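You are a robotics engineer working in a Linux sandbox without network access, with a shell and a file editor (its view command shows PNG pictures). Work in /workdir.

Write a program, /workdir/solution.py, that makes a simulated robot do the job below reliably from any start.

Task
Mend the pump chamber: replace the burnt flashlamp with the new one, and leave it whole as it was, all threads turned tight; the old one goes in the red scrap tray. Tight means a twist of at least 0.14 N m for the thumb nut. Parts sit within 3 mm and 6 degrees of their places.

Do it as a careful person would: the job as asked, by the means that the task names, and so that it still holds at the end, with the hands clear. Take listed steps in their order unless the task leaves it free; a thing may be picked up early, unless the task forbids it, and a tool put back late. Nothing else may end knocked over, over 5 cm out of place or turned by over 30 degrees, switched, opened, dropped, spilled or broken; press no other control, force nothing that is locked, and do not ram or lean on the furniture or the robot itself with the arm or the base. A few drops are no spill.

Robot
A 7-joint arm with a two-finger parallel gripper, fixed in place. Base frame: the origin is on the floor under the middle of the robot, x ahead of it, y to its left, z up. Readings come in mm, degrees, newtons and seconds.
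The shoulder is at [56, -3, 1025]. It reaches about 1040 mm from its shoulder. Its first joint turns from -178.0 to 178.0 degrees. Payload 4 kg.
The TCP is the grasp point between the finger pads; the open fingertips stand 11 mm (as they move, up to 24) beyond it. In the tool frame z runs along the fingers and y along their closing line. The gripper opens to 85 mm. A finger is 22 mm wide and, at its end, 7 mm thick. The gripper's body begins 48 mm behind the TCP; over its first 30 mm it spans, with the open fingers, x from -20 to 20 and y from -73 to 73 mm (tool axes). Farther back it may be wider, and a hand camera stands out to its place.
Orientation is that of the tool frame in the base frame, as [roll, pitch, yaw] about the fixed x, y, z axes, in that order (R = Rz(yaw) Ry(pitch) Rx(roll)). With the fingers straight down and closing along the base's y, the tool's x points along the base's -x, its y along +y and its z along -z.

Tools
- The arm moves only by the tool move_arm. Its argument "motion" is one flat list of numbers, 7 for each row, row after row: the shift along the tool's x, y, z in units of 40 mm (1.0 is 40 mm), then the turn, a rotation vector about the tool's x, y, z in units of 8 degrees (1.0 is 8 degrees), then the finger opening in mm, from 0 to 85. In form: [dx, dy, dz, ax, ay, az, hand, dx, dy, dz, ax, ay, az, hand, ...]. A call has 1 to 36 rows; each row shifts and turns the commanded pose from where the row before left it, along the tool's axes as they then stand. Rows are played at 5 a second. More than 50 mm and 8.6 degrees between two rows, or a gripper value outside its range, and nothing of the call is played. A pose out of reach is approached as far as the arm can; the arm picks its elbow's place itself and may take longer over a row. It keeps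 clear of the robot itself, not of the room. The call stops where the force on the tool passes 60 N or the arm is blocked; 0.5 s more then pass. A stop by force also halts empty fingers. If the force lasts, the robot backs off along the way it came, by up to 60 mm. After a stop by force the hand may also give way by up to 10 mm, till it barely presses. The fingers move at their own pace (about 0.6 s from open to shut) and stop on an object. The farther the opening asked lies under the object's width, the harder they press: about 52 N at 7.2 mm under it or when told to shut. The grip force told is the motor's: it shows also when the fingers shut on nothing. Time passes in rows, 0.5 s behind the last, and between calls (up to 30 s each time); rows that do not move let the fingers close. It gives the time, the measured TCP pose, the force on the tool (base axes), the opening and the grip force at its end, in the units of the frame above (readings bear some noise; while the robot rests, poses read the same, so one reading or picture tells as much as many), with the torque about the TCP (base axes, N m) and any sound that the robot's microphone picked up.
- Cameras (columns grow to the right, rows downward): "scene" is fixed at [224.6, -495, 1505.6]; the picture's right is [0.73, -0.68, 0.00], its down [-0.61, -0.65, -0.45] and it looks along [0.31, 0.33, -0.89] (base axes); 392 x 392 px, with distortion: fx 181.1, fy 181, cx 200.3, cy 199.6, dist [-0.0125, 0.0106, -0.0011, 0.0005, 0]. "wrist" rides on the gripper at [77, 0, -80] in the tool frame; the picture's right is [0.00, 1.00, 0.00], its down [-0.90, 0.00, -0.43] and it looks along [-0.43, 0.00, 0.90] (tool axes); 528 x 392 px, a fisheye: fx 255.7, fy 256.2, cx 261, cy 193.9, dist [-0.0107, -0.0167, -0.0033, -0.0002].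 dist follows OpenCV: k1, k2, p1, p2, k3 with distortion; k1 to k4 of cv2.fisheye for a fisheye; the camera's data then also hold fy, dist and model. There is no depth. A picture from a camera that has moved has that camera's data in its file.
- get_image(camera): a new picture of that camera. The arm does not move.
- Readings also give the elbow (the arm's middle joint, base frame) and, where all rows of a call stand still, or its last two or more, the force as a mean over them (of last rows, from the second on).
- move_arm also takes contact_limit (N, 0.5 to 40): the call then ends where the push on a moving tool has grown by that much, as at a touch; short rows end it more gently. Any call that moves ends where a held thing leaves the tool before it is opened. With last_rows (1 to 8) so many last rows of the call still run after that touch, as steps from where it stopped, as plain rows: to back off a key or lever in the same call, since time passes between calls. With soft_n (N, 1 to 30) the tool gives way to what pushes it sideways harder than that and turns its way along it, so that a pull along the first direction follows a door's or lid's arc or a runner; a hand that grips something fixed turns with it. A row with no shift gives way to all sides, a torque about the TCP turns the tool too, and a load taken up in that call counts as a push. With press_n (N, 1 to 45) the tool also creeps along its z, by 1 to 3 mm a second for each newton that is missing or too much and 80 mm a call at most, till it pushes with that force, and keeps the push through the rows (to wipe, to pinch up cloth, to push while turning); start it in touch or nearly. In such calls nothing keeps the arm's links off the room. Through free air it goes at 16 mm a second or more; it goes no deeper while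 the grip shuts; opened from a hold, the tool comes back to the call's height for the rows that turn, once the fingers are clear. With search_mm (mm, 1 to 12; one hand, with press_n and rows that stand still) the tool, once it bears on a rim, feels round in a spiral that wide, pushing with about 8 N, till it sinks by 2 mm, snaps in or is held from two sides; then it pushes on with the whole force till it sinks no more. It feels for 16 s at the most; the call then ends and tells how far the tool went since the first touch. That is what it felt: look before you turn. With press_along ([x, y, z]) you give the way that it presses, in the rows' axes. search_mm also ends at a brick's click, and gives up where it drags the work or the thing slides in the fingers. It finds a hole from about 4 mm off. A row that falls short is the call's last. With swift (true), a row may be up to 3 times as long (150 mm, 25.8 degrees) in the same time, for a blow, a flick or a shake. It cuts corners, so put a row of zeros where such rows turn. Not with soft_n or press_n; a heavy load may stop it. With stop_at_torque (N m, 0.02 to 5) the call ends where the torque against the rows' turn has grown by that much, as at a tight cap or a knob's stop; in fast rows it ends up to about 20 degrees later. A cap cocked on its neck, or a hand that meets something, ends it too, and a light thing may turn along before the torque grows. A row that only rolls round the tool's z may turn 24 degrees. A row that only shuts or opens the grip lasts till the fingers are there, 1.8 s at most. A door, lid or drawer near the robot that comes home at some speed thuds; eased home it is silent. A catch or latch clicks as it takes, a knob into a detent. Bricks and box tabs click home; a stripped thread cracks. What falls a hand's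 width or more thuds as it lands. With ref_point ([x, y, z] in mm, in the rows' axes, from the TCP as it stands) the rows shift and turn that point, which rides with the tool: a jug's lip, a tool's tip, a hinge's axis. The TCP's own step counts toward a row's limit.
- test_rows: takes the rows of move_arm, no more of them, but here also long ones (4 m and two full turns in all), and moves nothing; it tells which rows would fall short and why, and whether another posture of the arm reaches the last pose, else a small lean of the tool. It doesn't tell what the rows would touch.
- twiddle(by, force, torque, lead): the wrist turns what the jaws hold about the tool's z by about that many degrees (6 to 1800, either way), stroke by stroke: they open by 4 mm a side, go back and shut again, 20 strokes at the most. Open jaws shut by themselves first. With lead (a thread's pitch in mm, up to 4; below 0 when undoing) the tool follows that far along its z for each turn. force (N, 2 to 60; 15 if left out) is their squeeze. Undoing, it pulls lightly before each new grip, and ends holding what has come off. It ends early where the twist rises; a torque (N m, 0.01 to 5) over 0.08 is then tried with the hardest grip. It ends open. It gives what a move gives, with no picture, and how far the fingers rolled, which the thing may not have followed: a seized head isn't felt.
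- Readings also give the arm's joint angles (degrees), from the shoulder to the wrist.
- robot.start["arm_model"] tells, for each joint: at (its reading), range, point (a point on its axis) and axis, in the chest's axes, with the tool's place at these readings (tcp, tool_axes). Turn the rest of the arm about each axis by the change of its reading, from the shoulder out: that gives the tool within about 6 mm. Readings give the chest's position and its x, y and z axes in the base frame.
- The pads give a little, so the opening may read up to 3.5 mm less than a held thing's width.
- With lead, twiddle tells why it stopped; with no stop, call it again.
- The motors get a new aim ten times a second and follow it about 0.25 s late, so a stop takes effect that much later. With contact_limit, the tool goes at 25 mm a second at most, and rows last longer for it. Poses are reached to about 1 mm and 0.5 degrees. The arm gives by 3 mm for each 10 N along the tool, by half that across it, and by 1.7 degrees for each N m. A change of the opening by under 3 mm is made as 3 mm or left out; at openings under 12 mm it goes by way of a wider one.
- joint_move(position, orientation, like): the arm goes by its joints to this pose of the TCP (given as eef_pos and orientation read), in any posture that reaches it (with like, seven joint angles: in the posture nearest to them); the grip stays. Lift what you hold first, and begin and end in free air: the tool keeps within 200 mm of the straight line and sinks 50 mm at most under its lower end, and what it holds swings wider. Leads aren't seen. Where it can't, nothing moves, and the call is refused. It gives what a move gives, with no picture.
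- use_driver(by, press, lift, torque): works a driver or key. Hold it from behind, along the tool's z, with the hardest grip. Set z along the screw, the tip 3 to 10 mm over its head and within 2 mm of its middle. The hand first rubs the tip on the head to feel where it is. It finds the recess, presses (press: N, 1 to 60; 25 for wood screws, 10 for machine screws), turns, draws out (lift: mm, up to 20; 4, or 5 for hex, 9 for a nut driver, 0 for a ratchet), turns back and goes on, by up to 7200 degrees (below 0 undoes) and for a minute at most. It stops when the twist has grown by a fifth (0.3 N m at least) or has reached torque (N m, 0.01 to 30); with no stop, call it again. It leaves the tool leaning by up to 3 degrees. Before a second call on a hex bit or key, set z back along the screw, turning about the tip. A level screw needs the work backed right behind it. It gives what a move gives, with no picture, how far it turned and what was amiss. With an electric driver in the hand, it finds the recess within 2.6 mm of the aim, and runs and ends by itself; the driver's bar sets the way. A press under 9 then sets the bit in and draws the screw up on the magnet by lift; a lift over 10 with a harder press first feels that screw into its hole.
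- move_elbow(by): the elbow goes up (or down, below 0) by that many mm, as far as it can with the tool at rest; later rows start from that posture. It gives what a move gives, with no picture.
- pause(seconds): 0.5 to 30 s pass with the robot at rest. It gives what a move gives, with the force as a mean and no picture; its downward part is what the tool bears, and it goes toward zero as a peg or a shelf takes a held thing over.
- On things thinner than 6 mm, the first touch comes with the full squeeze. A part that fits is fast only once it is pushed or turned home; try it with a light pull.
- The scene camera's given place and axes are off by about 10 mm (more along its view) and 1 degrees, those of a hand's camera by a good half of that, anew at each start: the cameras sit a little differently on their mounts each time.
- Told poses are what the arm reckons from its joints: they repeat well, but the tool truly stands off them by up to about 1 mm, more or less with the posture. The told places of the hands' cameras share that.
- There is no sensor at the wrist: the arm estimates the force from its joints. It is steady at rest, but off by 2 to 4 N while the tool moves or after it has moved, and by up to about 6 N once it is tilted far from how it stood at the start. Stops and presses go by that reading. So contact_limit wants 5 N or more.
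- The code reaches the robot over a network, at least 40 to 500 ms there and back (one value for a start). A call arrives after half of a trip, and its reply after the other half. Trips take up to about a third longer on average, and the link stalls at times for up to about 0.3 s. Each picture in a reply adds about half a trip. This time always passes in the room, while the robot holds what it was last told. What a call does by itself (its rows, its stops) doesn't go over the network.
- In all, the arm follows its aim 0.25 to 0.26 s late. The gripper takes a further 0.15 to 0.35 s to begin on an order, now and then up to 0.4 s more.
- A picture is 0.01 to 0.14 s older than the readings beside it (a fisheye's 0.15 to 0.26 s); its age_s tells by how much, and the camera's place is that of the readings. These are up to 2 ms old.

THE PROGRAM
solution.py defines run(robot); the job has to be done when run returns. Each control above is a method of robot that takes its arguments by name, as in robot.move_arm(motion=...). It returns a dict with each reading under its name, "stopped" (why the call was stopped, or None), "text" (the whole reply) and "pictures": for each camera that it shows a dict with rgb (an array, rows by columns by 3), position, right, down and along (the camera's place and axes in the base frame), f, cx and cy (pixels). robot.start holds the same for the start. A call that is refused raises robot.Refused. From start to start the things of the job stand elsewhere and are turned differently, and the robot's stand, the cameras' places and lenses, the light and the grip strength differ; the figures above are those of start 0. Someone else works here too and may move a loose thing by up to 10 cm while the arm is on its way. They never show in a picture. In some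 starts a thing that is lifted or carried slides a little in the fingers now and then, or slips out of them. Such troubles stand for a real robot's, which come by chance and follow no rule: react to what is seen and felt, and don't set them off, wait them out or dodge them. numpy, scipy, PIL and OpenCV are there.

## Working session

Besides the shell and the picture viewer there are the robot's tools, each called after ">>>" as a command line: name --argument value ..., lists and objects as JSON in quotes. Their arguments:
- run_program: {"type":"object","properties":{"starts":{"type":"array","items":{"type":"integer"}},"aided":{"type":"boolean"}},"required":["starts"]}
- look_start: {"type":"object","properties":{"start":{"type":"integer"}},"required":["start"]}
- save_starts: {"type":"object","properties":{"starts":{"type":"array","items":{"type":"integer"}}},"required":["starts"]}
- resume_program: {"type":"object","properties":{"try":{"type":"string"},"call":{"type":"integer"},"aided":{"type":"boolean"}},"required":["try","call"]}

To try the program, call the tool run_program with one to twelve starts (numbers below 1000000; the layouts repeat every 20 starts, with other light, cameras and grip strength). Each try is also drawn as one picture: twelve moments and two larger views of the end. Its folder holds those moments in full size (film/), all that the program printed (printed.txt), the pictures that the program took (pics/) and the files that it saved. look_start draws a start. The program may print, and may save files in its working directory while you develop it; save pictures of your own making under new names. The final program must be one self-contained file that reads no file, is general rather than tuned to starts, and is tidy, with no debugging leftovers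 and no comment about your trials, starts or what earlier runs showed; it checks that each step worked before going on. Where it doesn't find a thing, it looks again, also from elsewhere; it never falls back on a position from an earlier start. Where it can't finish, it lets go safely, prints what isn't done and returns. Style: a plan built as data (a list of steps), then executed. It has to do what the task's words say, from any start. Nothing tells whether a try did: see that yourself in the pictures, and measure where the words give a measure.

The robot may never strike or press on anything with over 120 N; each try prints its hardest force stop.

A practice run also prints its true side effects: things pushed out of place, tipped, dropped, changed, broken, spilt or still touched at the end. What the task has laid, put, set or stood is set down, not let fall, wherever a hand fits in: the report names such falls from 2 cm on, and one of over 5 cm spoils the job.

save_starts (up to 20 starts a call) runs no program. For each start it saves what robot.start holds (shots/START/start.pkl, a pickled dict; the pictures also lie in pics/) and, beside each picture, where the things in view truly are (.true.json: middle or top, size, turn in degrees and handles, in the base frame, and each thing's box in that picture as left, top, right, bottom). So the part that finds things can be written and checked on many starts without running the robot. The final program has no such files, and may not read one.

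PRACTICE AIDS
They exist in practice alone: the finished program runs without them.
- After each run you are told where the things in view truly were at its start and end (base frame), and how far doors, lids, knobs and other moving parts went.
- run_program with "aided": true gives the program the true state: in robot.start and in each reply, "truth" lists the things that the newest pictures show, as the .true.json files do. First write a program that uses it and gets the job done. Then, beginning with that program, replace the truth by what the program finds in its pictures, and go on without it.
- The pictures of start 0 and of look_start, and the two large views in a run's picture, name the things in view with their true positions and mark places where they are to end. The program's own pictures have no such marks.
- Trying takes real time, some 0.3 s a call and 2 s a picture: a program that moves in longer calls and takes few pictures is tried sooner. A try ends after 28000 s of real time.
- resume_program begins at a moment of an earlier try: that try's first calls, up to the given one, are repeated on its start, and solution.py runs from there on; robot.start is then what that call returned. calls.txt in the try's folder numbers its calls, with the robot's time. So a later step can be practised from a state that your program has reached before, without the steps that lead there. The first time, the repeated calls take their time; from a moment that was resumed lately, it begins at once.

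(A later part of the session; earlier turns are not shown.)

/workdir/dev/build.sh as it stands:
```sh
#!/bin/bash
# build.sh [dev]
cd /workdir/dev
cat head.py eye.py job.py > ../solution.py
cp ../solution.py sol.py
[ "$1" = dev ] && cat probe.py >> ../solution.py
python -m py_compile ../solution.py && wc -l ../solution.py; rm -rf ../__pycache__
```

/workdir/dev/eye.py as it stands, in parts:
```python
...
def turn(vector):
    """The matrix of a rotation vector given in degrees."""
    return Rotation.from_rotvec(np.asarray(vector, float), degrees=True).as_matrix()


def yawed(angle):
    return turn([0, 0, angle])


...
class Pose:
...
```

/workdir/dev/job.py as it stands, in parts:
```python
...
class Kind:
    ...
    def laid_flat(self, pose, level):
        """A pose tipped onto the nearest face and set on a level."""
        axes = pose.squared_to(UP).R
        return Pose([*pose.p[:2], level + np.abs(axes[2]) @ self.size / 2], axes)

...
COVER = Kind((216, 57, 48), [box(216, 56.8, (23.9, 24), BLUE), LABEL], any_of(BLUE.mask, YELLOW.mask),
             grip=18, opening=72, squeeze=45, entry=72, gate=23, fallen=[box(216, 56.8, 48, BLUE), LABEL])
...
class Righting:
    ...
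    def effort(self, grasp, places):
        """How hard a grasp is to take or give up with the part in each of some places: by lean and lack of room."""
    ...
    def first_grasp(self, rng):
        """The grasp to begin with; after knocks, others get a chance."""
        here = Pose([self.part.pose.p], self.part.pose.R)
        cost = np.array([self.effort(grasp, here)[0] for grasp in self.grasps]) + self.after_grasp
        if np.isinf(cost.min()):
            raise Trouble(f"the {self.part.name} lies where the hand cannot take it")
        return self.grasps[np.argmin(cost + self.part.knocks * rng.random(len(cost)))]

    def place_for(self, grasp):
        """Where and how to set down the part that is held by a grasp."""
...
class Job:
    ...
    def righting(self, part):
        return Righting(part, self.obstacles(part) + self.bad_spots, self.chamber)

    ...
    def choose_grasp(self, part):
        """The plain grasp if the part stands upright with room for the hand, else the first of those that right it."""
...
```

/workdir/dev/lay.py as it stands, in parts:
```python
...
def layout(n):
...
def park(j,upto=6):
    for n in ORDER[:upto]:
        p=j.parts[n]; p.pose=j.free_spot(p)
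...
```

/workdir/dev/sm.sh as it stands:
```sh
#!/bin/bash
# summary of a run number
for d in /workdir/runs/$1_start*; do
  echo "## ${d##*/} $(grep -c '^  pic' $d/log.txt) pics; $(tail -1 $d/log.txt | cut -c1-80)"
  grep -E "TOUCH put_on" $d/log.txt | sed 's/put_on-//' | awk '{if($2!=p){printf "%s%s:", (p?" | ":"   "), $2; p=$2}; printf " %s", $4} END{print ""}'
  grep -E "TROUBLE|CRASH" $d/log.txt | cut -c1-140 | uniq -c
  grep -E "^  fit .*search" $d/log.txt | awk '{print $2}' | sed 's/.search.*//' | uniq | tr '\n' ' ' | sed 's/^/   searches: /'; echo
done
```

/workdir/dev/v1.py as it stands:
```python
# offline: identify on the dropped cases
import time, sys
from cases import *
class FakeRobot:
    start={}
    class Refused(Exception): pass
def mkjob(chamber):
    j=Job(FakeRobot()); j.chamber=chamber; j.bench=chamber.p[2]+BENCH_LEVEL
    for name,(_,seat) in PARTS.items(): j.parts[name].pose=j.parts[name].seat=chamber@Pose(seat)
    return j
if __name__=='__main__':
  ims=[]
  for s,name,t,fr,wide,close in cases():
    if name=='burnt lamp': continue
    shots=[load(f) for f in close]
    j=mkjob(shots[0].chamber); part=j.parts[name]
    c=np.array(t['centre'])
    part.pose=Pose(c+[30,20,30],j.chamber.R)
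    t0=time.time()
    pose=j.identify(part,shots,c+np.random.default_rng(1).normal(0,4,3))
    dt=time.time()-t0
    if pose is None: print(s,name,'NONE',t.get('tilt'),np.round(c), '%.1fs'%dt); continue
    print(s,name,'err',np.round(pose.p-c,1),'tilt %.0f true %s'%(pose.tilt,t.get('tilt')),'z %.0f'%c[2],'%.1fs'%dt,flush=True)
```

```bash
cd /workdir/dev && cat > v2.py <<'EOF'
from lay import *
rng=np.random.default_rng(int(sys.argv[1]))
for n in rng.choice(20,int(sys.argv[2]),replace=False):
  for name,upto in (("left nut",2),("cover",3),("hood",4),("left clip",5),("right clip",6)):
    j=layout(n); park(j,upto); p=j.parts[name]; kind=p.kind
    spot=p.pose
    t0=time.time(); R=j.righting(p); dt=time.time()-t0
    res=[]
    for label,rot in (('side',[90,0,0]),('end',[0,90,0]),('over',[180,0,0])):
      for k in range(3):
        yaw=rng.uniform(0,360) if kind is not COVER or label=='end' else j.chamber.yaw+rng.uniform(-15,15)
        p.pose=kind.laid_flat(Pose(spot.p,yawed(yaw)@turn(rot)),j.bench)
        steps=[]; 
        try:
          for it in range(6):
            if p.pose.tilt<4 and j.choose_grasp(p).plain: break
            g=R.first_grasp(j.rng); here=Pose([p.pose.p],p.pose.R); e=R.effort(g,here)[0]
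            q=R.place_for(g); e2=R.effort(g,Pose([q.p],q.R))[0]
            steps.append('%.1f/%.1f'%(e,e2)); p.pose=q
          else: steps.append('LOOP')
        except Trouble as t: steps.append('X')
        res.append(label+':'+','.join(steps))
    print(n,name,'%.1fs'%dt,' '.join(res),flush=True)
EOF
timeout 560 python v2.py 1 4
```

```text
14 left nut 16.6s side:1.0/1.0,1.1/1.5 side:1.0/1.0,1.1/1.5 side:1.0/1.0,1.1/1.5 end:1.0/1.0,1.1/1.5 end:1.0/1.0,1.1/1.5 end:1.0/1.0,1.1/1.5 over:1.0/1.0,1.2/1.6,1.1/1.5 over:1.0/1.0,1.2/1.6,1.1/1.5 over:1.5/1.6,1.1/1.5
14 cover 6.6s side:1.0/1.7,1.7/1.0 side:1.0/1.7,1.7/1.0 side:1.0/1.7,1.7/1.0 end:1.0/1.0,1.7/1.0 end:1.0/1.0,1.7/1.0 end:1.0/1.0,1.7/1.0 over:1.0/1.7,1.7/1.0 over:1.0/1.7,1.7/1.0 over:1.0/1.7,1.7/1.0
14 hood 20.4s side:1.0/1.7,1.5/1.1 side:1.0/1.7,1.0/1.8 side:1.2/1.7,1.0/1.8 end:1.5/1.1 end:1.0/1.0,1.1/1.5 end:1.5/1.1 over:2.2/2.1,1.1/1.5 over:1.1/1.7,1.1/1.5 over:1.0/1.7,1.1/1.5
14 left clip 17.6s side:25.0/1.5 side:25.0/1.1,1.1/1.5 side:2.2/1.0,1.1/1.5 end:32.8/1.0,1.2/1.5 end:33.7/1.0,1.2/1.5 end:33.7/1.0,1.2/1.5 over:2.2/1.0,1.5/1.5,1.1/1.5 over:2.2/1.0,1.5/1.5,1.1/1.5 over:25.9/2.6,1.1/1.5
14 right clip 17.0s side:2.1/1.0,1.1/1.5 side:2.0/1.0,1.1/1.5 side:2.2/1.0,1.1/1.5 end:4.6/1.0,1.2/1.5 end:4.6/1.0,1.2/1.5 end:2.2/1.0,1.2/1.5 over:2.6/2.6,1.1/1.5 over:2.2/1.0,1.1/1.5,1.1/1.5 over:2.2/2.6,1.1/1.5
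9 left nut 16.1s side:2.0/1.0,1.1/1.5 side:1.6/1.0,1.1/1.5 side:1.0/1.0,1.1/1.5 end:1.6/1.0,1.1/1.5 end:2.0/1.0,1.1/1.5 end:1.6/1.0,1.1/1.5 over:1.9/1.0,1.2/1.6,1.1/1.5 over:2.2/1.0,1.2/1.6,1.1/1.5 over:2.2/1.0,1.2/1.6,1.1/1.5
9 cover 9.1s side:1.0/1.7,1.7/1.0 side:1.0/1.7,1.7/1.0 side:1.0/1.7,1.7/1.0 end:1.0/1.0,1.7/1.0 end:1.7/1.0 end:1.0/1.0,1.7/1.0 over:1.0/1.7,1.0/1.0,1.7/1.0 over:1.0/1.7,1.0/1.0,1.7/1.0 over:1.0/1.7,1.0/1.0,1.7/1.0
```

```bash
cd /workdir && ps aux | grep -v grep | grep -E "python" | head; ls -t runs | head -3; ls -t /tmp/bash_jobs.*/ | head -3; cat /tmp/bash_jobs.*/$(ls -t /tmp/bash_jobs.*/ | sed -n 2p)/stdout | tail -15
```

```text
015_start106
015_start104
015_start109
140fb5a74439cat: '/tmp/bash_jobs.*//stdout': No such file or directory
```

```bash
cd /workdir && dev/build.sh dev
```

```text
1511 ../solution.py
```

>>> run_program --starts '[62,64,72,61,63,66,67,68,71,74,77,79]' --aided true

```text
start 62: the program ran to its end; ended at 1314 s after 357 calls; force stops 0; side effects: none; picture: runs/016_start62/film.png
truly, at the start (base frame, mm): new flashlamp middle [603.0, -370.0, 926.0], turned -115.0 degrees; chamber cover middle [610.0, -110.0, 950.0], turned -90.0 degrees; thumb nut middle [610.0, -11.0, 984.0], turned -90.0 degrees; thumb nut middle [610.0, -209.0, 984.0], turned -90.0 degrees; red scrap tray top [502.0, -106.0, 905.0], turned 73.0 degrees; scrap tray middle [502.0, -106.0, 912.0], turned 73.0 degrees
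truly, at the end (base frame, mm): chamber cover middle [610.0, -111.0, 950.0], turned -90.0 degrees; thumb nut middle [610.0, -11.0, 984.0], turned 81.0 degrees; thumb nut middle [610.0, -209.0, 984.0], turned 67.0 degrees; burnt flashlamp middle [503.0, -106.0, 911.0], turned -107.0 degrees; red scrap tray top [502.0, -106.0, 905.0], turned 73.0 degrees; scrap tray middle [502.0, -106.0, 912.0], turned 73.0 degrees; laser safety glasses middle [772.0, -130.0, 925.0], turned -80.0 degrees; lamp rest middle [603.0, -370.0, 914.0], turned -115.0 degrees; long steel post middle [720.0, -290.0, 952.0], turned -90.0 degrees
truly, parts that move: laser power knob turns from 0 (shut) to 270 (open) degrees: 135 at the start, 135 to 135 on the way, 135 at the end; laser switch turns from 0 (shut) to 90 (open) degrees: 0 at the start, 0 to 0 on the way, 0 at the end; filter wheel turns from 0 (shut) to 270 (open) degrees: 0 at the start, 0 to 0 on the way, 0 at the end; post holder thumbscrew turns from 0 (shut) to 360 (open) degrees: 0 at the start, 0 to 0 on the way, 0 at the end
The flashlamp is replaced, the chamber is whole and the burnt lamp lies in the scrap tray.

start 64: the program ran to its end; ended at 1324 s after 372 calls; force stops 0; side effects: none; picture: runs/016_start64/film.png
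truly, at the start (base frame, mm): new flashlamp middle [473.0, -331.0, 926.0], turned -100.0 degrees; chamber cover middle [610.0, -10.0, 950.0], turned -90.0 degrees; thumb nut middle [610.0, 89.0, 984.0], turned -90.0 degrees; thumb nut middle [610.0, -109.0, 984.0], turned -90.0 degrees; red scrap tray top [632.0, -306.0, 904.0], turned -96.0 degrees
truly, at the end (base frame, mm): chamber cover middle [610.0, -10.0, 950.0], turned -90.0 degrees; thumb nut middle [610.0, 89.0, 984.0], turned 78.0 degrees; thumb nut middle [610.0, -109.0, 984.0], turned 78.0 degrees; burnt flashlamp middle [632.0, -306.0, 910.0], turned -95.0 degrees; red scrap tray top [632.0, -306.0, 904.0], turned -96.0 degrees; laser safety glasses middle [772.0, -30.0, 925.0], turned -80.0 degrees; lamp rest middle [473.0, -331.0, 914.0], turned -100.0 degrees; long steel post middle [720.0, -190.0, 952.0], turned -90.0 degrees
truly, parts that move: laser power knob turns from 0 (shut) to 270 (open) degrees: 135 at the start, 135 to 135 on the way, 135 at the end; laser switch turns from 0 (shut) to 90 (open) degrees: 0 at the start, 0 to 0 on the way, 0 at the end; filter wheel turns from 0 (shut) to 270 (open) degrees: 0 at the start, 0 to 0 on the way, 0 at the end; post holder thumbscrew turns from 0 (shut) to 360 (open) degrees: 0 at the start, 0 to 0 on the way, 0 at the end
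The flashlamp is replaced, the chamber is whole and the burnt lamp lies in the scrap tray.

start 72: the program ran to its end; ended at 1286 s after 378 calls; force stops 0; side effects: none; picture: runs/016_start72/film.png
truly, at the start (base frame, mm): new flashlamp middle [533.0, -176.0, 926.0], turned -84.0 degrees; chamber cover middle [660.0, 90.0, 950.0], turned -90.0 degrees; thumb nut middle [660.0, 189.0, 984.0], turned -90.0 degrees; thumb nut middle [660.0, -9.0, 984.0], turned -90.0 degrees; red scrap tray top [671.0, -185.0, 904.0], turned -91.0 degrees; lamp rest middle [533.0, -176.0, 914.0], turned -84.0 degrees; scrap tray middle [671.0, -185.0, 911.0], turned -91.0 degrees; long steel post middle [770.0, -90.0, 952.0], turned -90.0 degrees
truly, at the end (base frame, mm): chamber cover middle [660.0, 90.0, 950.0], turned -90.0 degrees; thumb nut middle [660.0, 189.0, 984.0], turned 94.0 degrees; thumb nut middle [660.0, -9.0, 984.0], turned 72.0 degrees; burnt flashlamp middle [672.0, -184.0, 910.0], turned -90.0 degrees; red scrap tray top [671.0, -185.0, 904.0], turned -91.0 degrees; lamp rest middle [533.0, -176.0, 914.0], turned -84.0 degrees; laser safety glasses middle [822.0, 70.0, 925.0], turned -80.0 degrees; long steel post middle [770.0, -90.0, 952.0], turned -90.0 degrees; scrap tray middle [671.0, -185.0, 911.0], turned -91.0 degrees
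truly, parts that move: laser power knob turns from 0 (shut) to 270 (open) degrees: 135 at the start, 135 to 135 on the way, 135 at the end; laser switch turns from 0 (shut) to 90 (open) degrees: 0 at the start, 0 to 0 on the way, 0 at the end; post holder thumbscrew turns from 0 (shut) to 360 (open) degrees: 0 at the start, 0 to 0 on the way, 0 at the end
The flashlamp is replaced, the chamber is whole and the burnt lamp lies in the scrap tray.

start 61: the program ran to its end; ended at 1256 s after 373 calls; force stops 0; side effects: none; picture: runs/016_start61/film.png
truly, at the start (base frame, mm): new flashlamp middle [469.0, -379.0, 926.0], turned -104.0 degrees; chamber cover middle [610.0, -60.0, 950.0], turned -90.0 degrees; thumb nut middle [610.0, 39.0, 984.0], turned -90.0 degrees; thumb nut middle [610.0, -159.0, 984.0], turned -90.0 degrees; red scrap tray top [608.0, -372.0, 904.0], turned -76.0 degrees; lamp rest middle [469.0, -379.0, 914.0], turned -104.0 degrees; laser safety glasses middle [772.0, -80.0, 925.0], turned -80.0 degrees
truly, at the end (base frame, mm): chamber cover middle [610.0, -61.0, 950.0], turned -90.0 degrees; thumb nut middle [610.0, 39.0, 984.0], turned 76.0 degrees; thumb nut middle [610.0, -159.0, 984.0], turned 73.0 degrees; burnt flashlamp middle [607.0, -371.0, 910.0], turned -75.0 degrees; red scrap tray top [608.0, -372.0, 904.0], turned -76.0 degrees; laser safety glasses middle [772.0, -80.0, 925.0], turned -80.0 degrees; lamp rest middle [469.0, -379.0, 914.0], turned -104.0 degrees; long steel post middle [720.0, -240.0, 952.0], turned -90.0 degrees
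truly, parts that move: laser power knob turns from 0 (shut) to 270 (open) degrees: 135 at the start, 135 to 135 on the way, 135 at the end; laser switch turns from 0 (shut) to 90 (open) degrees: 0 at the start, 0 to 0 on the way, 0 at the end; post holder thumbscrew turns from 0 (shut) to 360 (open) degrees: 0 at the start, 0 to 0 on the way, 0 at the end
The flashlamp is replaced, the chamber is whole and the burnt lamp lies in the scrap tray.

start 63: the program ran to its end; ended at 1344 s after 366 calls; force stops 0; side effects: none; picture: runs/016_start63/film.png
truly, at the start (base frame, mm): new flashlamp middle [341.0, -405.0, 926.0], turned -87.0 degrees; chamber cover middle [510.0, -110.0, 950.0], turned -90.0 degrees; thumb nut middle [510.0, -11.0, 984.0], turned -90.0 degrees; thumb nut middle [510.0, -209.0, 984.0], turned -90.0 degrees; red scrap tray top [501.0, -427.0, 904.0], turned -114.0 degrees; laser safety glasses middle [672.0, -130.0, 925.0], turned -80.0 degrees
truly, at the end (base frame, mm): chamber cover middle [511.0, -110.0, 950.0], turned -90.0 degrees; thumb nut middle [510.0, -11.0, 984.0], turned 80.0 degrees; thumb nut middle [510.0, -209.0, 984.0], turned 87.0 degrees; burnt flashlamp middle [502.0, -427.0, 910.0], turned -114.0 degrees; red scrap tray top [501.0, -427.0, 904.0], turned -114.0 degrees; laser safety glasses middle [672.0, -130.0, 925.0], turned -80.0 degrees; lamp rest middle [341.0, -405.0, 914.0], turned -87.0 degrees; long steel post middle [620.0, -290.0, 952.0], turned -90.0 degrees
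truly, parts that move: laser power knob turns from 0 (shut) to 270 (open) degrees: 135 at the start, 135 to 135 on the way, 135 at the end; laser switch turns from 0 (shut) to 90 (open) degrees: 0 at the start, 0 to 0 on the way, 0 at the end; post holder thumbscrew turns from 0 (shut) to 360 (open) degrees: 0 at the start, 0 to 0 on the way, 0 at the end
The flashlamp is replaced, the chamber is whole and the burnt lamp lies in the scrap tray.

start 66: the program ran to its end; ended at 1444 s after 381 calls; force stops 0; side effects: none; picture: runs/016_start66/film.png
truly, at the start (base frame, mm): new flashlamp middle [497.0, -334.0, 926.0], turned -88.0 degrees; chamber cover middle [660.0, -60.0, 950.0], turned -90.0 degrees; thumb nut middle [660.0, -159.0, 984.0], turned -90.0 degrees; red scrap tray top [655.0, -351.0, 904.0], turned -96.0 degrees; lamp rest middle [497.0, -334.0, 914.0], turned -88.0 degrees
truly, at the end (base frame, mm): chamber cover middle [660.0, -60.0, 950.0], turned -90.0 degrees; thumb nut middle [660.0, 39.0, 984.0], turned 90.0 degrees; thumb nut middle [660.0, -159.0, 984.0], turned 66.0 degrees; burnt flashlamp middle [655.0, -351.0, 910.0], turned -96.0 degrees; red scrap tray top [655.0, -351.0, 904.0], turned -96.0 degrees; lamp rest middle [497.0, -334.0, 914.0], turned -88.0 degrees; laser safety glasses middle [822.0, -80.0, 925.0], turned -80.0 degrees; long steel post middle [770.0, -240.0, 952.0], turned -90.0 degrees; scrap tray middle [655.0, -351.0, 911.0], turned -96.0 degrees
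truly, parts that move: laser power knob turns from 0 (shut) to 270 (open) degrees: 135 at the start, 135 to 135 on the way, 135 at the end; laser switch turns from 0 (shut) to 90 (open) degrees: 0 at the start, 0 to 0 on the way, 0 at the end; filter wheel turns from 0 (shut) to 270 (open) degrees: 0 at the start, 0 to 0 on the way, 0 at the end; post holder thumbscrew turns from 0 (shut) to 360 (open) degrees: 0 at the start, 0 to 0 on the way, 0 at the end
The flashlamp is replaced, the chamber is whole and the burnt lamp lies in the scrap tray.

start 67: the program ran to its end; ended at 1413 s after 400 calls; force stops 0; side effects: none; picture: runs/016_start67/film.png
truly, at the start (base frame, mm): new flashlamp middle [473.0, -345.0, 926.0], turned -82.0 degrees; chamber cover middle [610.0, -60.0, 950.0], turned -90.0 degrees; thumb nut middle [610.0, 39.0, 984.0], turned -90.0 degrees; thumb nut middle [610.0, -159.0, 984.0], turned -90.0 degrees; red scrap tray top [646.0, -373.0, 904.0], turned -95.0 degrees; lamp rest middle [473.0, -345.0, 914.0], turned -82.0 degrees
truly, at the end (base frame, mm): chamber cover middle [611.0, -60.0, 950.0], turned -90.0 degrees; thumb nut middle [610.0, 39.0, 984.0], turned 79.0 degrees; thumb nut middle [610.0, -159.0, 984.0], turned 68.0 degrees; burnt flashlamp middle [650.0, -374.0, 910.0], turned -94.0 degrees; red scrap tray top [646.0, -373.0, 904.0], turned -95.0 degrees; lamp rest middle [473.0, -344.0, 914.0], turned -82.0 degrees; laser safety glasses middle [772.0, -80.0, 925.0], turned -80.0 degrees; long steel post middle [720.0, -240.0, 952.0], turned -90.0 degrees
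truly, parts that move: laser power knob turns from 0 (shut) to 270 (open) degrees: 135 at the start, 135 to 135 on the way, 135 at the end; laser switch turns from 0 (shut) to 90 (open) degrees: 0 at the start, 0 to 0 on the way, 0 at the end; post holder thumbscrew turns from 0 (shut) to 360 (open) degrees: 0 at the start, 0 to 0 on the way, 0 at the end
The flashlamp is replaced, the chamber is whole and the burnt lamp lies in the scrap tray.

start 68: the program ran to its end; ended at 1356 s after 366 calls; force stops 0; side effects: none; picture: runs/016_start68/film.png
truly, at the start (base frame, mm): new flashlamp middle [403.0, -289.0, 926.0], turned -95.0 degrees; chamber cover middle [510.0, -10.0, 950.0], turned -90.0 degrees; thumb nut middle [510.0, 89.0, 984.0], turned -90.0 degrees; thumb nut middle [510.0, -109.0, 984.0], turned -90.0 degrees; red scrap tray top [531.0, -298.0, 904.0], turned -96.0 degrees; laser safety glasses middle [672.0, -30.0, 925.0], turned -80.0 degrees; long steel post middle [620.0, -190.0, 952.0], turned -90.0 degrees
truly, at the end (base frame, mm): chamber cover middle [511.0, -10.0, 950.0], turned -90.0 degrees; thumb nut middle [510.0, 89.0, 984.0], turned 76.0 degrees; thumb nut middle [510.0, -109.0, 984.0], turned 68.0 degrees; burnt flashlamp middle [532.0, -297.0, 910.0], turned -95.0 degrees; red scrap tray top [531.0, -298.0, 904.0], turned -96.0 degrees; lamp rest middle [404.0, -289.0, 914.0], turned -95.0 degrees; laser safety glasses middle [672.0, -30.0, 925.0], turned -80.0 degrees; long steel post middle [620.0, -190.0, 952.0], turned -90.0 degrees; scrap tray middle [531.0, -298.0, 911.0], turned -96.0 degrees
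truly, parts that move: laser power knob turns from 0 (shut) to 270 (open) degrees: 135 at the start, 135 to 135 on the way, 135 at the end; laser switch turns from 0 (shut) to 90 (open) degrees: 0 at the start, 0 to 0 on the way, 0 at the end; filter wheel turns from 0 (shut) to 270 (open) degrees: 0 at the start, 0 to 0 on the way, 0 at the end; post holder thumbscrew turns from 0 (shut) to 360 (open) degrees: 0 at the start, 0 to 0 on the way, 0 at the end
The flashlamp is replaced, the chamber is whole and the burnt lamp lies in the scrap tray.

start 71: the program ran to its end; ended at 1312 s after 389 calls; force stops 0; side effects: none; picture: runs/016_start71/film.png
truly, at the start (base frame, mm): new flashlamp middle [536.0, -306.0, 926.0], turned -107.0 degrees; chamber cover middle [660.0, -10.0, 950.0], turned -90.0 degrees; thumb nut middle [660.0, 89.0, 984.0], turned -90.0 degrees; red scrap tray top [685.0, -301.0, 904.0], turned -87.0 degrees
truly, at the end (base frame, mm): chamber cover middle [660.0, -11.0, 950.0], turned -90.0 degrees; thumb nut middle [660.0, 89.0, 984.0], turned 93.0 degrees; thumb nut middle [660.0, -109.0, 984.0], turned 70.0 degrees; burnt flashlamp middle [688.0, -299.0, 910.0], turned -86.0 degrees; red scrap tray top [685.0, -301.0, 904.0], turned -87.0 degrees; lamp rest middle [536.0, -306.0, 914.0], turned -107.0 degrees; laser safety glasses middle [822.0, -30.0, 925.0], turned -80.0 degrees; long steel post middle [770.0, -190.0, 952.0], turned -90.0 degrees; scrap tray middle [685.0, -301.0, 911.0], turned -87.0 degrees
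truly, parts that move: laser power knob turns from 0 (shut) to 270 (open) degrees: 135 at the start, 135 to 135 on the way, 135 at the end; laser switch turns from 0 (shut) to 90 (open) degrees: 0 at the start, 0 to 0 on the way, 0 at the end; filter wheel turns from 0 (shut) to 270 (open) degrees: 0 at the start, 0 to 0 on the way, 0 at the end; post holder thumbscrew turns from 0 (shut) to 360 (open) degrees: 0 at the start, 0 to 0 on the way, 0 at the end
The flashlamp is replaced, the chamber is whole and the burnt lamp lies in the scrap tray.

start 74: the program ran to its end; ended at 1401 s after 367 calls; force stops 0; side effects: none; picture: runs/016_start74/film.png
truly, at the start (base frame, mm): new flashlamp middle [388.0, -261.0, 926.0], turned -93.0 degrees; chamber cover middle [510.0, 40.0, 950.0], turned -90.0 degrees; thumb nut middle [510.0, 139.0, 984.0], turned -90.0 degrees; thumb nut middle [510.0, -59.0, 984.0], turned -90.0 degrees; red scrap tray top [516.0, -276.0, 904.0], turned -71.0 degrees; lamp rest middle [388.0, -261.0, 914.0], turned -93.0 degrees; scrap tray middle [516.0, -276.0, 911.0], turned -71.0 degrees; long steel post middle [620.0, -140.0, 952.0], turned -90.0 degrees
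truly, at the end (base frame, mm): chamber cover middle [510.0, 40.0, 950.0], turned -90.0 degrees; thumb nut middle [510.0, 139.0, 984.0], turned 73.0 degrees; thumb nut middle [510.0, -59.0, 984.0], turned -137.0 degrees; burnt flashlamp middle [515.0, -274.0, 910.0], turned -71.0 degrees; red scrap tray top [516.0, -276.0, 904.0], turned -71.0 degrees; lamp rest middle [387.0, -261.0, 914.0], turned -93.0 degrees; laser safety glasses middle [672.0, 20.0, 925.0], turned -80.0 degrees; long steel post middle [620.0, -140.0, 952.0], turned -90.0 degrees; scrap tray middle [516.0, -276.0, 911.0], turned -71.0 degrees
truly, parts that move: laser power knob turns from 0 (shut) to 270 (open) degrees: 135 at the start, 135 to 135 on the way, 135 at the end; laser switch turns from 0 (shut) to 90 (open) degrees: 0 at the start, 0 to 0 on the way, 0 at the end; post holder thumbscrew turns from 0 (shut) to 360 (open) degrees: 0 at the start, 0 to 0 on the way, 0 at the end
The flashlamp is replaced, the chamber is whole and the burnt lamp lies in the scrap tray.

start 77: the program ran to its end; ended at 3100 s after 975 calls; force stops 0; side effects: none; picture: runs/016_start77/film.png
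truly, at the start (base frame, mm): new flashlamp middle [520.0, -269.0, 926.0], turned -90.0 degrees; chamber cover middle [660.0, -10.0, 950.0], turned -90.0 degrees; thumb nut middle [660.0, 89.0, 984.0], turned -90.0 degrees; thumb nut middle [660.0, -109.0, 984.0], turned -90.0 degrees; red scrap tray top [642.0, -285.0, 904.0], turned -109.0 degrees; lamp rest middle [520.0, -269.0, 914.0], turned -90.0 degrees; scrap tray middle [642.0, -285.0, 911.0], turned -109.0 degrees
truly, at the end (base frame, mm): new flashlamp middle [520.0, -269.0, 926.0], turned -90.0 degrees; reflector hood middle [576.0, -7.0, 921.0], turned -90.0 degrees; chamber cover middle [503.0, -9.0, 925.0], turned -90.0 degrees; contact clip middle [574.0, -78.0, 915.0], turned -90.0 degrees; thumb nut middle [583.0, -190.0, 910.0], turned 102.0 degrees; contact clip middle [607.0, -12.0, 917.0], turned -171.0 degrees; thumb nut middle [578.0, -154.0, 911.0], turned 88.0 degrees; burnt flashlamp middle [660.0, -10.0, 950.0], turned -90.0 degrees; red scrap tray top [642.0, -285.0, 904.0], turned -109.0 degrees; lamp rest middle [520.0, -269.0, 914.0], turned -90.0 degrees; laser safety glasses middle [822.0, -30.0, 925.0], turned -80.0 degrees; scrap tray middle [642.0, -285.0, 911.0], turned -109.0 degrees; long steel post middle [770.0, -190.0, 952.0], turned -90.0 degrees
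truly, parts that move: laser power knob turns from 0 (shut) to 270 (open) degrees: 135 at the start, 135 to 135 on the way, 135 at the end; laser switch turns from 0 (shut) to 90 (open) degrees: 0 at the start, 0 to 0 on the way, 0 at the end; post holder thumbscrew turns from 0 (shut) to 360 (open) degrees: 0 at the start, 0 to 0 on the way, 0 at the end
Stopped, as the fingers do not get round the right clip. Not done: pull off the right clip; lay the burnt lamp in the scrap tray; lay the new lamp in the chamber; snap on the right clip; snap on the left clip; put on the hood; put on the cover; screw the left nut tight; screw the right nut tight; see that the burnt lamp is still in the tray; take the hand away

start 79: the program ran to its end; ended at 1771 s after 515 calls; force stops 0; side effects: none; picture: runs/016_start79/film.png
truly, at the start (base frame, mm): new flashlamp middle [423.0, -255.0, 926.0], turned -101.0 degrees; chamber cover middle [560.0, 40.0, 950.0], turned -90.0 degrees; thumb nut middle [560.0, 139.0, 984.0], turned -90.0 degrees; thumb nut middle [560.0, -59.0, 984.0], turned -90.0 degrees; red scrap tray top [568.0, -242.0, 904.0], turned -82.0 degrees; lamp rest middle [423.0, -255.0, 914.0], turned -101.0 degrees; scrap tray middle [568.0, -242.0, 911.0], turned -82.0 degrees; long steel post middle [670.0, -140.0, 952.0], turned -90.0 degrees; laser safety glasses middle [722.0, 20.0, 925.0], turned -80.0 degrees
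truly, at the end (base frame, mm): new flashlamp middle [560.0, 39.0, 950.0], turned -90.0 degrees; reflector hood middle [484.0, 28.0, 921.0], turned -100.0 degrees; chamber cover middle [403.0, 41.0, 925.0], turned -90.0 degrees; contact clip middle [475.0, -31.0, 915.0], turned -90.0 degrees; thumb nut middle [424.0, -119.0, 910.0], turned 90.0 degrees; contact clip middle [495.0, -216.0, 914.0], turned 63.0 degrees; thumb nut middle [478.0, -104.0, 911.0], turned 92.0 degrees; burnt flashlamp middle [568.0, -241.0, 910.0], turned -82.0 degrees; red scrap tray top [568.0, -242.0, 904.0], turned -82.0 degrees; lamp rest middle [423.0, -255.0, 914.0], turned -101.0 degrees; laser safety glasses middle [722.0, 20.0, 925.0], turned -80.0 degrees; long steel post middle [670.0, -140.0, 952.0], turned -90.0 degrees; scrap tray middle [568.0, -242.0, 911.0], turned -82.0 degrees
truly, parts that move: laser power knob turns from 0 (shut) to 270 (open) degrees: 135 at the start, 135 to 135 on the way, 135 at the end; laser switch turns from 0 (shut) to 90 (open) degrees: 0 at the start, 0 to 0 on the way, 0 at the end; filter wheel turns from 0 (shut) to 270 (open) degrees: 0 at the start, 0 to 0 on the way, 0 at the end
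Stopped, as a place is out of reach. Not done: snap on the right clip; snap on the left clip; put on the hood; put on the cover; screw the left nut tight; screw the right nut tight; see that the burnt lamp is still in the tray; take the hand away
```

```bash
cd /workdir && dev/sm.sh 016 2>&1 | cut -c1-200
```

```text
## 016_start61 110 pics; END
   newlamp: -0.6 | rightclip: 11.5 11.4 1.5 | leftclip: 10.2 11.2 1.4 | hood: 0.9 | cover: -0.5 | leftnut: 0.3 | rightnut: 0.5
   searches: in_tray 
## 016_start62 106 pics; END
   newlamp: -0.4 | rightclip: 1.7 | leftclip: 1.6 | hood: 0.4 | cover: 0.1 | leftnut: -1.3 | rightnut: 0.4
   searches: in_tray 
## 016_start63 106 pics; END
   newlamp: -0.4 | rightclip: -0.1 | leftclip: 1.1 | hood: 0.5 | cover: -0.4 | leftnut: -1.5 | rightnut: 0.5
   searches: in_tray 
## 016_start64 110 pics; END
   newlamp: 0.5 | rightclip: 1.1 | leftclip: 10.6 10.5 0.5 | hood: 5.1 5.1 0.1 | cover: -0.3 | leftnut: -0.3 | rightnut: 0.6
   searches: in_tray 
## 016_start66 114 pics; END
   newlamp: 1.9 | rightclip: 1.7 | leftclip: 0.6 | hood: 0.4 | cover: 0.2 | leftnut: -0.8 | rightnut: -0.5
      1 !!! TROUBLE take_off-rightclip it slipped out of the fingers
   searches: in_tray 
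## 016_start67 120 pics; END
   newlamp: -0.3 | rightclip: 10.6 10.6 0.9 | leftclip: 10.7 9.7 0.7 | hood: 0.1 | cover: -0.3 | leftnut: -2.2 | rightnut: 0.2
   searches: in_tray 
## 016_start68 107 pics; END
   newlamp: -0.4 | rightclip: 10.7 0.9 | leftclip: 0.9 | hood: 0.7 | cover: -0.5 | leftnut: -0.8 | rightnut: -0.2
   searches: in_tray 
## 016_start71 113 pics; END
   newlamp: 5.3 3.4 3.1 3.2 3.4 3.1 1.6 | rightclip: 1.1 | leftclip: 10.5 1.2 | hood: 0.6 | cover: -0.4 | leftnut: -0.0 | rightnut: -0.8
   searches: in_tray 
## 016_start72 113 pics; END
   newlamp: -0.5 | rightclip: 1.2 | leftclip: 1.3 | hood: 5.0 0.3 | cover: 0.0 | leftnut: -0.8 | rightnut: -0.4
      1 !!! TROUBLE scrap-burntlamp it slipped out of the fingers
   searches: fetch in_tray 
## 016_start74 108 pics; END
   newlamp: -0.3 | rightclip: 10.9 11.0 1.0 | leftclip: 1.3 | hood: 0.6 | cover: -0.1 | leftnut: -0.1 | rightnut: 0.5
   searches: in_tray 
## 016_start77 359 pics; END

      1 !!! TROUBLE take_off-rightclip it slipped out of the fingers
      5 !!! TROUBLE take_off-rightclip the fingers do not get round the right clip

## 016_start79 168 pics; END
   newlamp: 0.1
      1 !!! TROUBLE put_on-rightclip it slipped out of the fingers
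      1 !!! TROUBLE put_on-rightclip the fingers do not get round the right clip
      4 !!! TROUBLE put_on-rightclip a place is out of reach
      6 !!! TROUBLE lambda a place is out of reach
      1 !!! TROUBLE put_down_here a place is out of reach
      2 !!! TROUBLE withdraw a place is out of reach
```

```bash
cd /workdir && for s in 74 72 66 62; do echo "## $s"; grep -E "screw_down|STEP put_on-.*nut|truth \('thumb nut" runs/016_start$s/log.txt | awk '/STEP put_on-leftnut/{f=1} f' | cut -c1-330; done
```

```text
## 74
=== STEP put_on-leftnut
        truth ('thumb nut', (411.0, -103.0, 912.0), 89.0, 0)
        truth ('thumb nut', (509.0, 139.0, 1018.0), 90.0, 0)
    put_on.screw_down.twiddle 924.6 [509.8 138.9 1005.2] [-179.2 0.0 -150.2] F [-2 0 -0] w 32.3 0.0  ['fingers rolled: 780.0', 'strokes: 5']
    put_on.screw_down.twiddle 996.9 [509.9 138.4 1003.5] [-179.7 -0.6 -150.9] F [-2 2 0] w 32.3 0.0  ['fingers rolled: 900.0', 'strokes: 6']
    put_on.screw_down.twiddle 1051.6 [510.1 138.1 1002.0] [179.7 -0.4 -56.1] F [-2 2 -1] w 33.2 0.0 the twist at the wrist rose to the torque asked for ['fingers rolled: 490.0', 'strokes: 5']
    put_on.screw_down.twiddle 1121.0 [509.2 138.6 1002.0] [179.9 -1.1 -33.7] F [-2 0 1] w 31.9 0.0 the twist at the wrist rose to the torque asked for ['fingers rolled: 323.0', 'strokes: 9']
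    put_on.screw_down.twiddle 1149.2 [509.0 138.7 1001.9] [179.9 -1.0 -32.3] F [-2 1 3] w 31.9 0.0 the twist at the wrist rose to the torque asked for ['fingers rolled: 179.0', 'strokes: 4']
    put_on.screw_down.set_fingers 1150.2 [509.0 138.7 1001.9] [179.9 -1.0 -32.3] F [-2 1 3] w 36.1 0.0  
    put_on.screw_down.go.follow 1151.7 [509.2 138.6 1036.6] [179.9 -1.0 -32.4] F [-3 1 1] w 36.1 0.1  
        truth ('thumb nut', (510.0, 139.0, 984.0), 73.0, 0)
=== STEP put_on-rightnut
        truth ('thumb nut', (464.0, -133.0, 911.0), -115.0, 0)
        truth ('thumb nut', (511.0, -59.0, 1018.0), -115.0, 0)
    put_on.screw_down.twiddle 1239.2 [509.3 -59.7 1005.4] [179.9 0.3 139.7] F [-1 1 -0] w 31.9 0.0  ['fingers rolled: 850.0', 'strokes: 6']
    put_on.screw_down.twiddle 1300.1 [509.5 -59.7 1004.2] [-179.8 0.3 139.8] F [-0 1 3] w 31.9 0.0  ['fingers rolled: 720.0', 'strokes: 5']
    put_on.screw_down.twiddle 1365.8 [509.1 -59.0 1003.6] [179.7 -0.7 -58.2] F [-0 1 0] w 32.3 0.1 the twist at the wrist rose to the torque asked for ['fingers rolled: 604.0', 'strokes: 6']
    put_on.screw_down.twiddle 1377.4 [509.1 -59.0 1003.7] [179.8 -0.8 -65.4] F [-1 0 1] w 32.3 0.1 the twist at the wrist rose to the torque asked for ['fingers rolled: 2.0', 'strokes: 2']
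    put_on.screw_down.set_fingers 1378.7 [509.2 -59.0 1003.7] [179.8 -0.8 -65.4] F [-2 0 0] w 36.3 0.0  
    put_on.screw_down.go.follow 1380.2 [508.9 -59.0 1038.9] [179.8 -0.8 -65.4] F [-2 1 -0] w 36.3 0.0  
        truth ('thumb nut', (510.0, -59.0, 984.0), -137.0, 0)
## 72
=== STEP put_on-leftnut
        truth ('thumb nut', (591.0, -91.0, 911.0), 103.0, 0)
        truth ('thumb nut', (660.0, 189.0, 1017.0), 103.0, 0)
    put_on.screw_down.twiddle 899.6 [660.5 188.4 1005.9] [178.3 0.8 -150.0] F [-0 -0 1] w 32.1 0.0  ['fingers rolled: 780.0', 'strokes: 5']
    put_on.screw_down.twiddle 960.1 [659.1 188.3 1003.6] [178.4 1.0 -151.0] F [1 -1 2] w 32.1 0.1  ['fingers rolled: 720.0', 'strokes: 5']
    put_on.screw_down.twiddle 1026.3 [659.8 188.4 1001.9] [-178.7 1.2 -43.6] F [-1 -0 2] w 32.4 0.1 the twist at the wrist rose to the torque asked for ['fingers rolled: 656.0', 'strokes: 6']
    put_on.screw_down.twiddle 1040.0 [660.3 188.6 1001.9] [179.9 1.6 -76.9] F [1 -0 1] w 32.4 0.0 the twist at the wrist rose to the torque asked for ['fingers rolled: 29.0', 'strokes: 2']
    put_on.screw_down.set_fingers 1041.3 [660.3 188.6 1001.9] [179.9 1.6 -76.9] F [1 -0 1] w 36.3 0.1  
    put_on.screw_down.go.follow 1042.9 [660.5 188.8 1036.7] [179.9 1.6 -76.9] F [0 0 -0] w 36.3 0.0  
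        truth ('thumb nut', (660.0, 189.0, 984.0), 94.0, 0)
=== STEP put_on-rightnut
        truth ('thumb nut', (579.0, -55.0, 912.0), 91.0, 0)
        truth ('thumb nut', (659.0, -9.0, 1018.0), 90.0, 0)
    put_on.screw_down.twiddle 1125.2 [660.1 -9.4 1005.3] [-179.9 -0.8 -170.2] F [-0 -1 0] w 32.4 0.0  ['fingers rolled: 800.0', 'strokes: 5']
    put_on.screw_down.twiddle 1197.3 [660.0 -9.4 1002.5] [179.6 -0.4 -170.3] F [1 -1 1] w 32.4 0.0  ['fingers rolled: 900.0', 'strokes: 6']
    put_on.screw_down.twiddle 1249.4 [660.0 -9.0 1001.3] [180.0 1.1 -63.3] F [1 0 1] w 33.3 0.1 the twist at the wrist rose to the torque asked for ['fingers rolled: 476.0', 'strokes: 5']
    put_on.screw_down.twiddle 1261.3 [659.6 -8.4 1001.0] [180.0 1.1 -67.9] F [-0 -1 2] w 32.4 0.0 the twist at the wrist rose to the torque asked for ['fingers rolled: 1.0', 'strokes: 2']
    put_on.screw_down.set_fingers 1262.6 [659.6 -8.5 1001.0] [180.0 1.1 -67.9] F [-0 -1 2] w 36.3 0.0  
    put_on.screw_down.go.follow 1264.2 [659.7 -8.6 1035.7] [180.0 1.1 -67.9] F [0 -0 1] w 36.3 0.1  
        truth ('thumb nut', (660.0, -9.0, 984.0), 72.0, 0)
## 66
=== STEP put_on-leftnut
        truth ('thumb nut', (574.0, -246.0, 911.0), 103.0, 1)
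        truth ('thumb nut', (660.0, 40.0, 1020.0), 104.0, 0)
    put_on.screw_down.twiddle 984.4 [660.3 39.1 1004.1] [179.6 -0.1 -169.8] F [0 -0 -0] w 32.0 0.0  ['fingers rolled: 800.0', 'strokes: 5']
    put_on.screw_down.twiddle 1056.5 [660.3 39.2 1001.0] [-179.8 0.8 -170.0] F [0 -1 1] w 32.0 0.2  ['fingers rolled: 900.0', 'strokes: 6']
    put_on.screw_down.twiddle 1108.6 [659.7 39.3 1000.0] [-179.9 -0.3 -43.5] F [-1 -2 1] w 32.0 0.1 the twist at the wrist rose to the torque asked for ['fingers rolled: 450.0', 'strokes: 5']
    put_on.screw_down.twiddle 1160.6 [660.3 39.1 999.1] [-180.0 -0.3 -16.5] F [-0 -2 0] w 32.0 0.2 the twist at the wrist rose to the torque asked for ['fingers rolled: 325.0', 'strokes: 6']
    put_on.screw_down.twiddle 1172.4 [660.1 39.1 999.0] [180.0 -0.2 -19.4] F [-2 -0 0] w 32.0 0.0 the twist at the wrist rose to the torque asked for ['fingers rolled: 1.0', 'strokes: 2']
    put_on.screw_down.set_fingers 1173.6 [660.2 39.1 999.0] [180.0 -0.2 -19.4] F [-1 -0 0] w 36.0 0.1  
    put_on.screw_down.go.follow 1175.4 [660.5 38.9 1033.8] [180.0 -0.2 -19.5] F [1 0 0] w 36.0 0.1  
        truth ('thumb nut', (660.0, 39.0, 984.0), 90.0, 0)
=== STEP put_on-rightnut
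        truth ('thumb nut', (578.0, -205.0, 912.0), 88.0, 0)
        truth ('thumb nut', (660.0, -160.0, 1019.0), 88.0, 0)
    put_on.screw_down.twiddle 1264.8 [659.4 -159.0 1005.1] [179.7 0.3 -180.0] F [0 -0 -0] w 32.4 0.0  ['fingers rolled: 810.0', 'strokes: 6']
    put_on.screw_down.twiddle 1337.6 [660.5 -158.5 1003.1] [-179.9 0.7 179.4] F [-1 -2 0] w 32.4 0.2  ['fingers rolled: 900.0', 'strokes: 6']
    put_on.screw_down.twiddle 1402.6 [659.8 -159.6 1002.0] [-179.7 0.3 -100.9] F [0 -1 1] w 32.0 0.1 the twist at the wrist rose to the torque asked for ['fingers rolled: 509.0', 'strokes: 7']
    put_on.screw_down.twiddle 1414.7 [659.8 -159.9 1001.9] [-180.0 0.3 -104.1] F [0 -1 1] w 32.0 0.0 the twist at the wrist rose to the torque asked for ['fingers rolled: 2.0', 'strokes: 2']
    put_on.screw_down.set_fingers 1416.2 [659.7 -159.9 1001.9] [-180.0 0.3 -104.1] F [0 -1 1] w 36.0 0.0  
    put_on.screw_down.go.follow 1418.0 [659.4 -159.7 1036.3] [-180.0 0.3 -104.1] F [0 -0 -0] w 36.0 0.0  
        truth ('thumb nut', (660.0, -159.0, 984.0), 66.0, 0)
## 62
=== STEP put_on-leftnut
        truth ('thumb nut', (511.0, -254.0, 912.0), 94.0, 0)
        truth ('thumb nut', (611.0, -13.0, 1020.0), 93.0, 0)
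    put_on.screw_down.twiddle 929.8 [609.6 -11.4 1006.0] [177.5 0.5 179.3] F [-1 -0 -0] w 32.0 0.1  ['fingers rolled: 810.0', 'strokes: 6']
    put_on.screw_down.twiddle 989.9 [609.0 -12.2 1003.4] [176.5 0.3 178.4] F [1 -2 -1] w 32.0 0.1  ['fingers rolled: 720.0', 'strokes: 5']
    put_on.screw_down.twiddle 1055.4 [610.0 -11.7 1001.4] [-178.7 2.6 -49.6] F [-1 -2 -0] w 32.0 0.0 the twist at the wrist rose to the torque asked for ['fingers rolled: 630.0', 'strokes: 6']
    put_on.screw_down.twiddle 1067.0 [610.0 -11.3 1001.4] [-179.7 2.7 -54.6] F [-0 -1 -2] w 32.0 0.1 the twist at the wrist rose to the torque asked for ['fingers rolled: 2.0', 'strokes: 2']
    put_on.screw_down.set_fingers 1068.1 [610.0 -11.3 1001.4] [-179.7 2.7 -54.6] F [-0 -2 -2] w 35.8 0.1  
    put_on.screw_down.go.follow 1069.8 [609.5 -11.6 1036.3] [-179.7 2.7 -54.6] F [1 -0 -2] w 35.8 0.0  
        truth ('thumb nut', (610.0, -11.0, 984.0), 81.0, 0)
=== STEP put_on-rightnut
        truth ('thumb nut', (565.0, -285.0, 911.0), 92.0, 0)
        truth ('thumb nut', (610.0, -208.0, 1018.0), 92.0, 0)
    put_on.screw_down.twiddle 1152.7 [610.4 -209.9 1006.3] [179.8 0.5 159.5] F [-0 -1 -2] w 32.3 0.1  ['fingers rolled: 830.0', 'strokes: 6']
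    put_on.screw_down.twiddle 1225.0 [610.7 -209.8 1004.3] [-179.6 0.6 159.4] F [-1 -2 -2] w 32.3 0.1  ['fingers rolled: 900.0', 'strokes: 6']
    put_on.screw_down.twiddle 1277.2 [610.5 -210.5 1002.7] [180.0 -0.9 -66.1] F [0 -3 -0] w 32.6 0.1 the twist at the wrist rose to the torque asked for ['fingers rolled: 457.0', 'strokes: 5']
    put_on.screw_down.twiddle 1288.7 [610.5 -210.5 1002.7] [-180.0 -0.8 -68.5] F [-1 -1 -2] w 32.0 0.0 the twist at the wrist rose to the torque asked for ['fingers rolled: 1.0', 'strokes: 2']
    put_on.screw_down.set_fingers 1289.9 [610.5 -210.5 1002.7] [-180.0 -0.8 -68.5] F [-1 -1 -2] w 35.8 0.0  
    put_on.screw_down.go.follow 1291.6 [610.2 -210.4 1037.6] [-180.0 -0.8 -68.5] F [0 -3 -2] w 35.8 0.0  
        truth ('thumb nut', (610.0, -209.0, 984.0), 67.0, 0)
```

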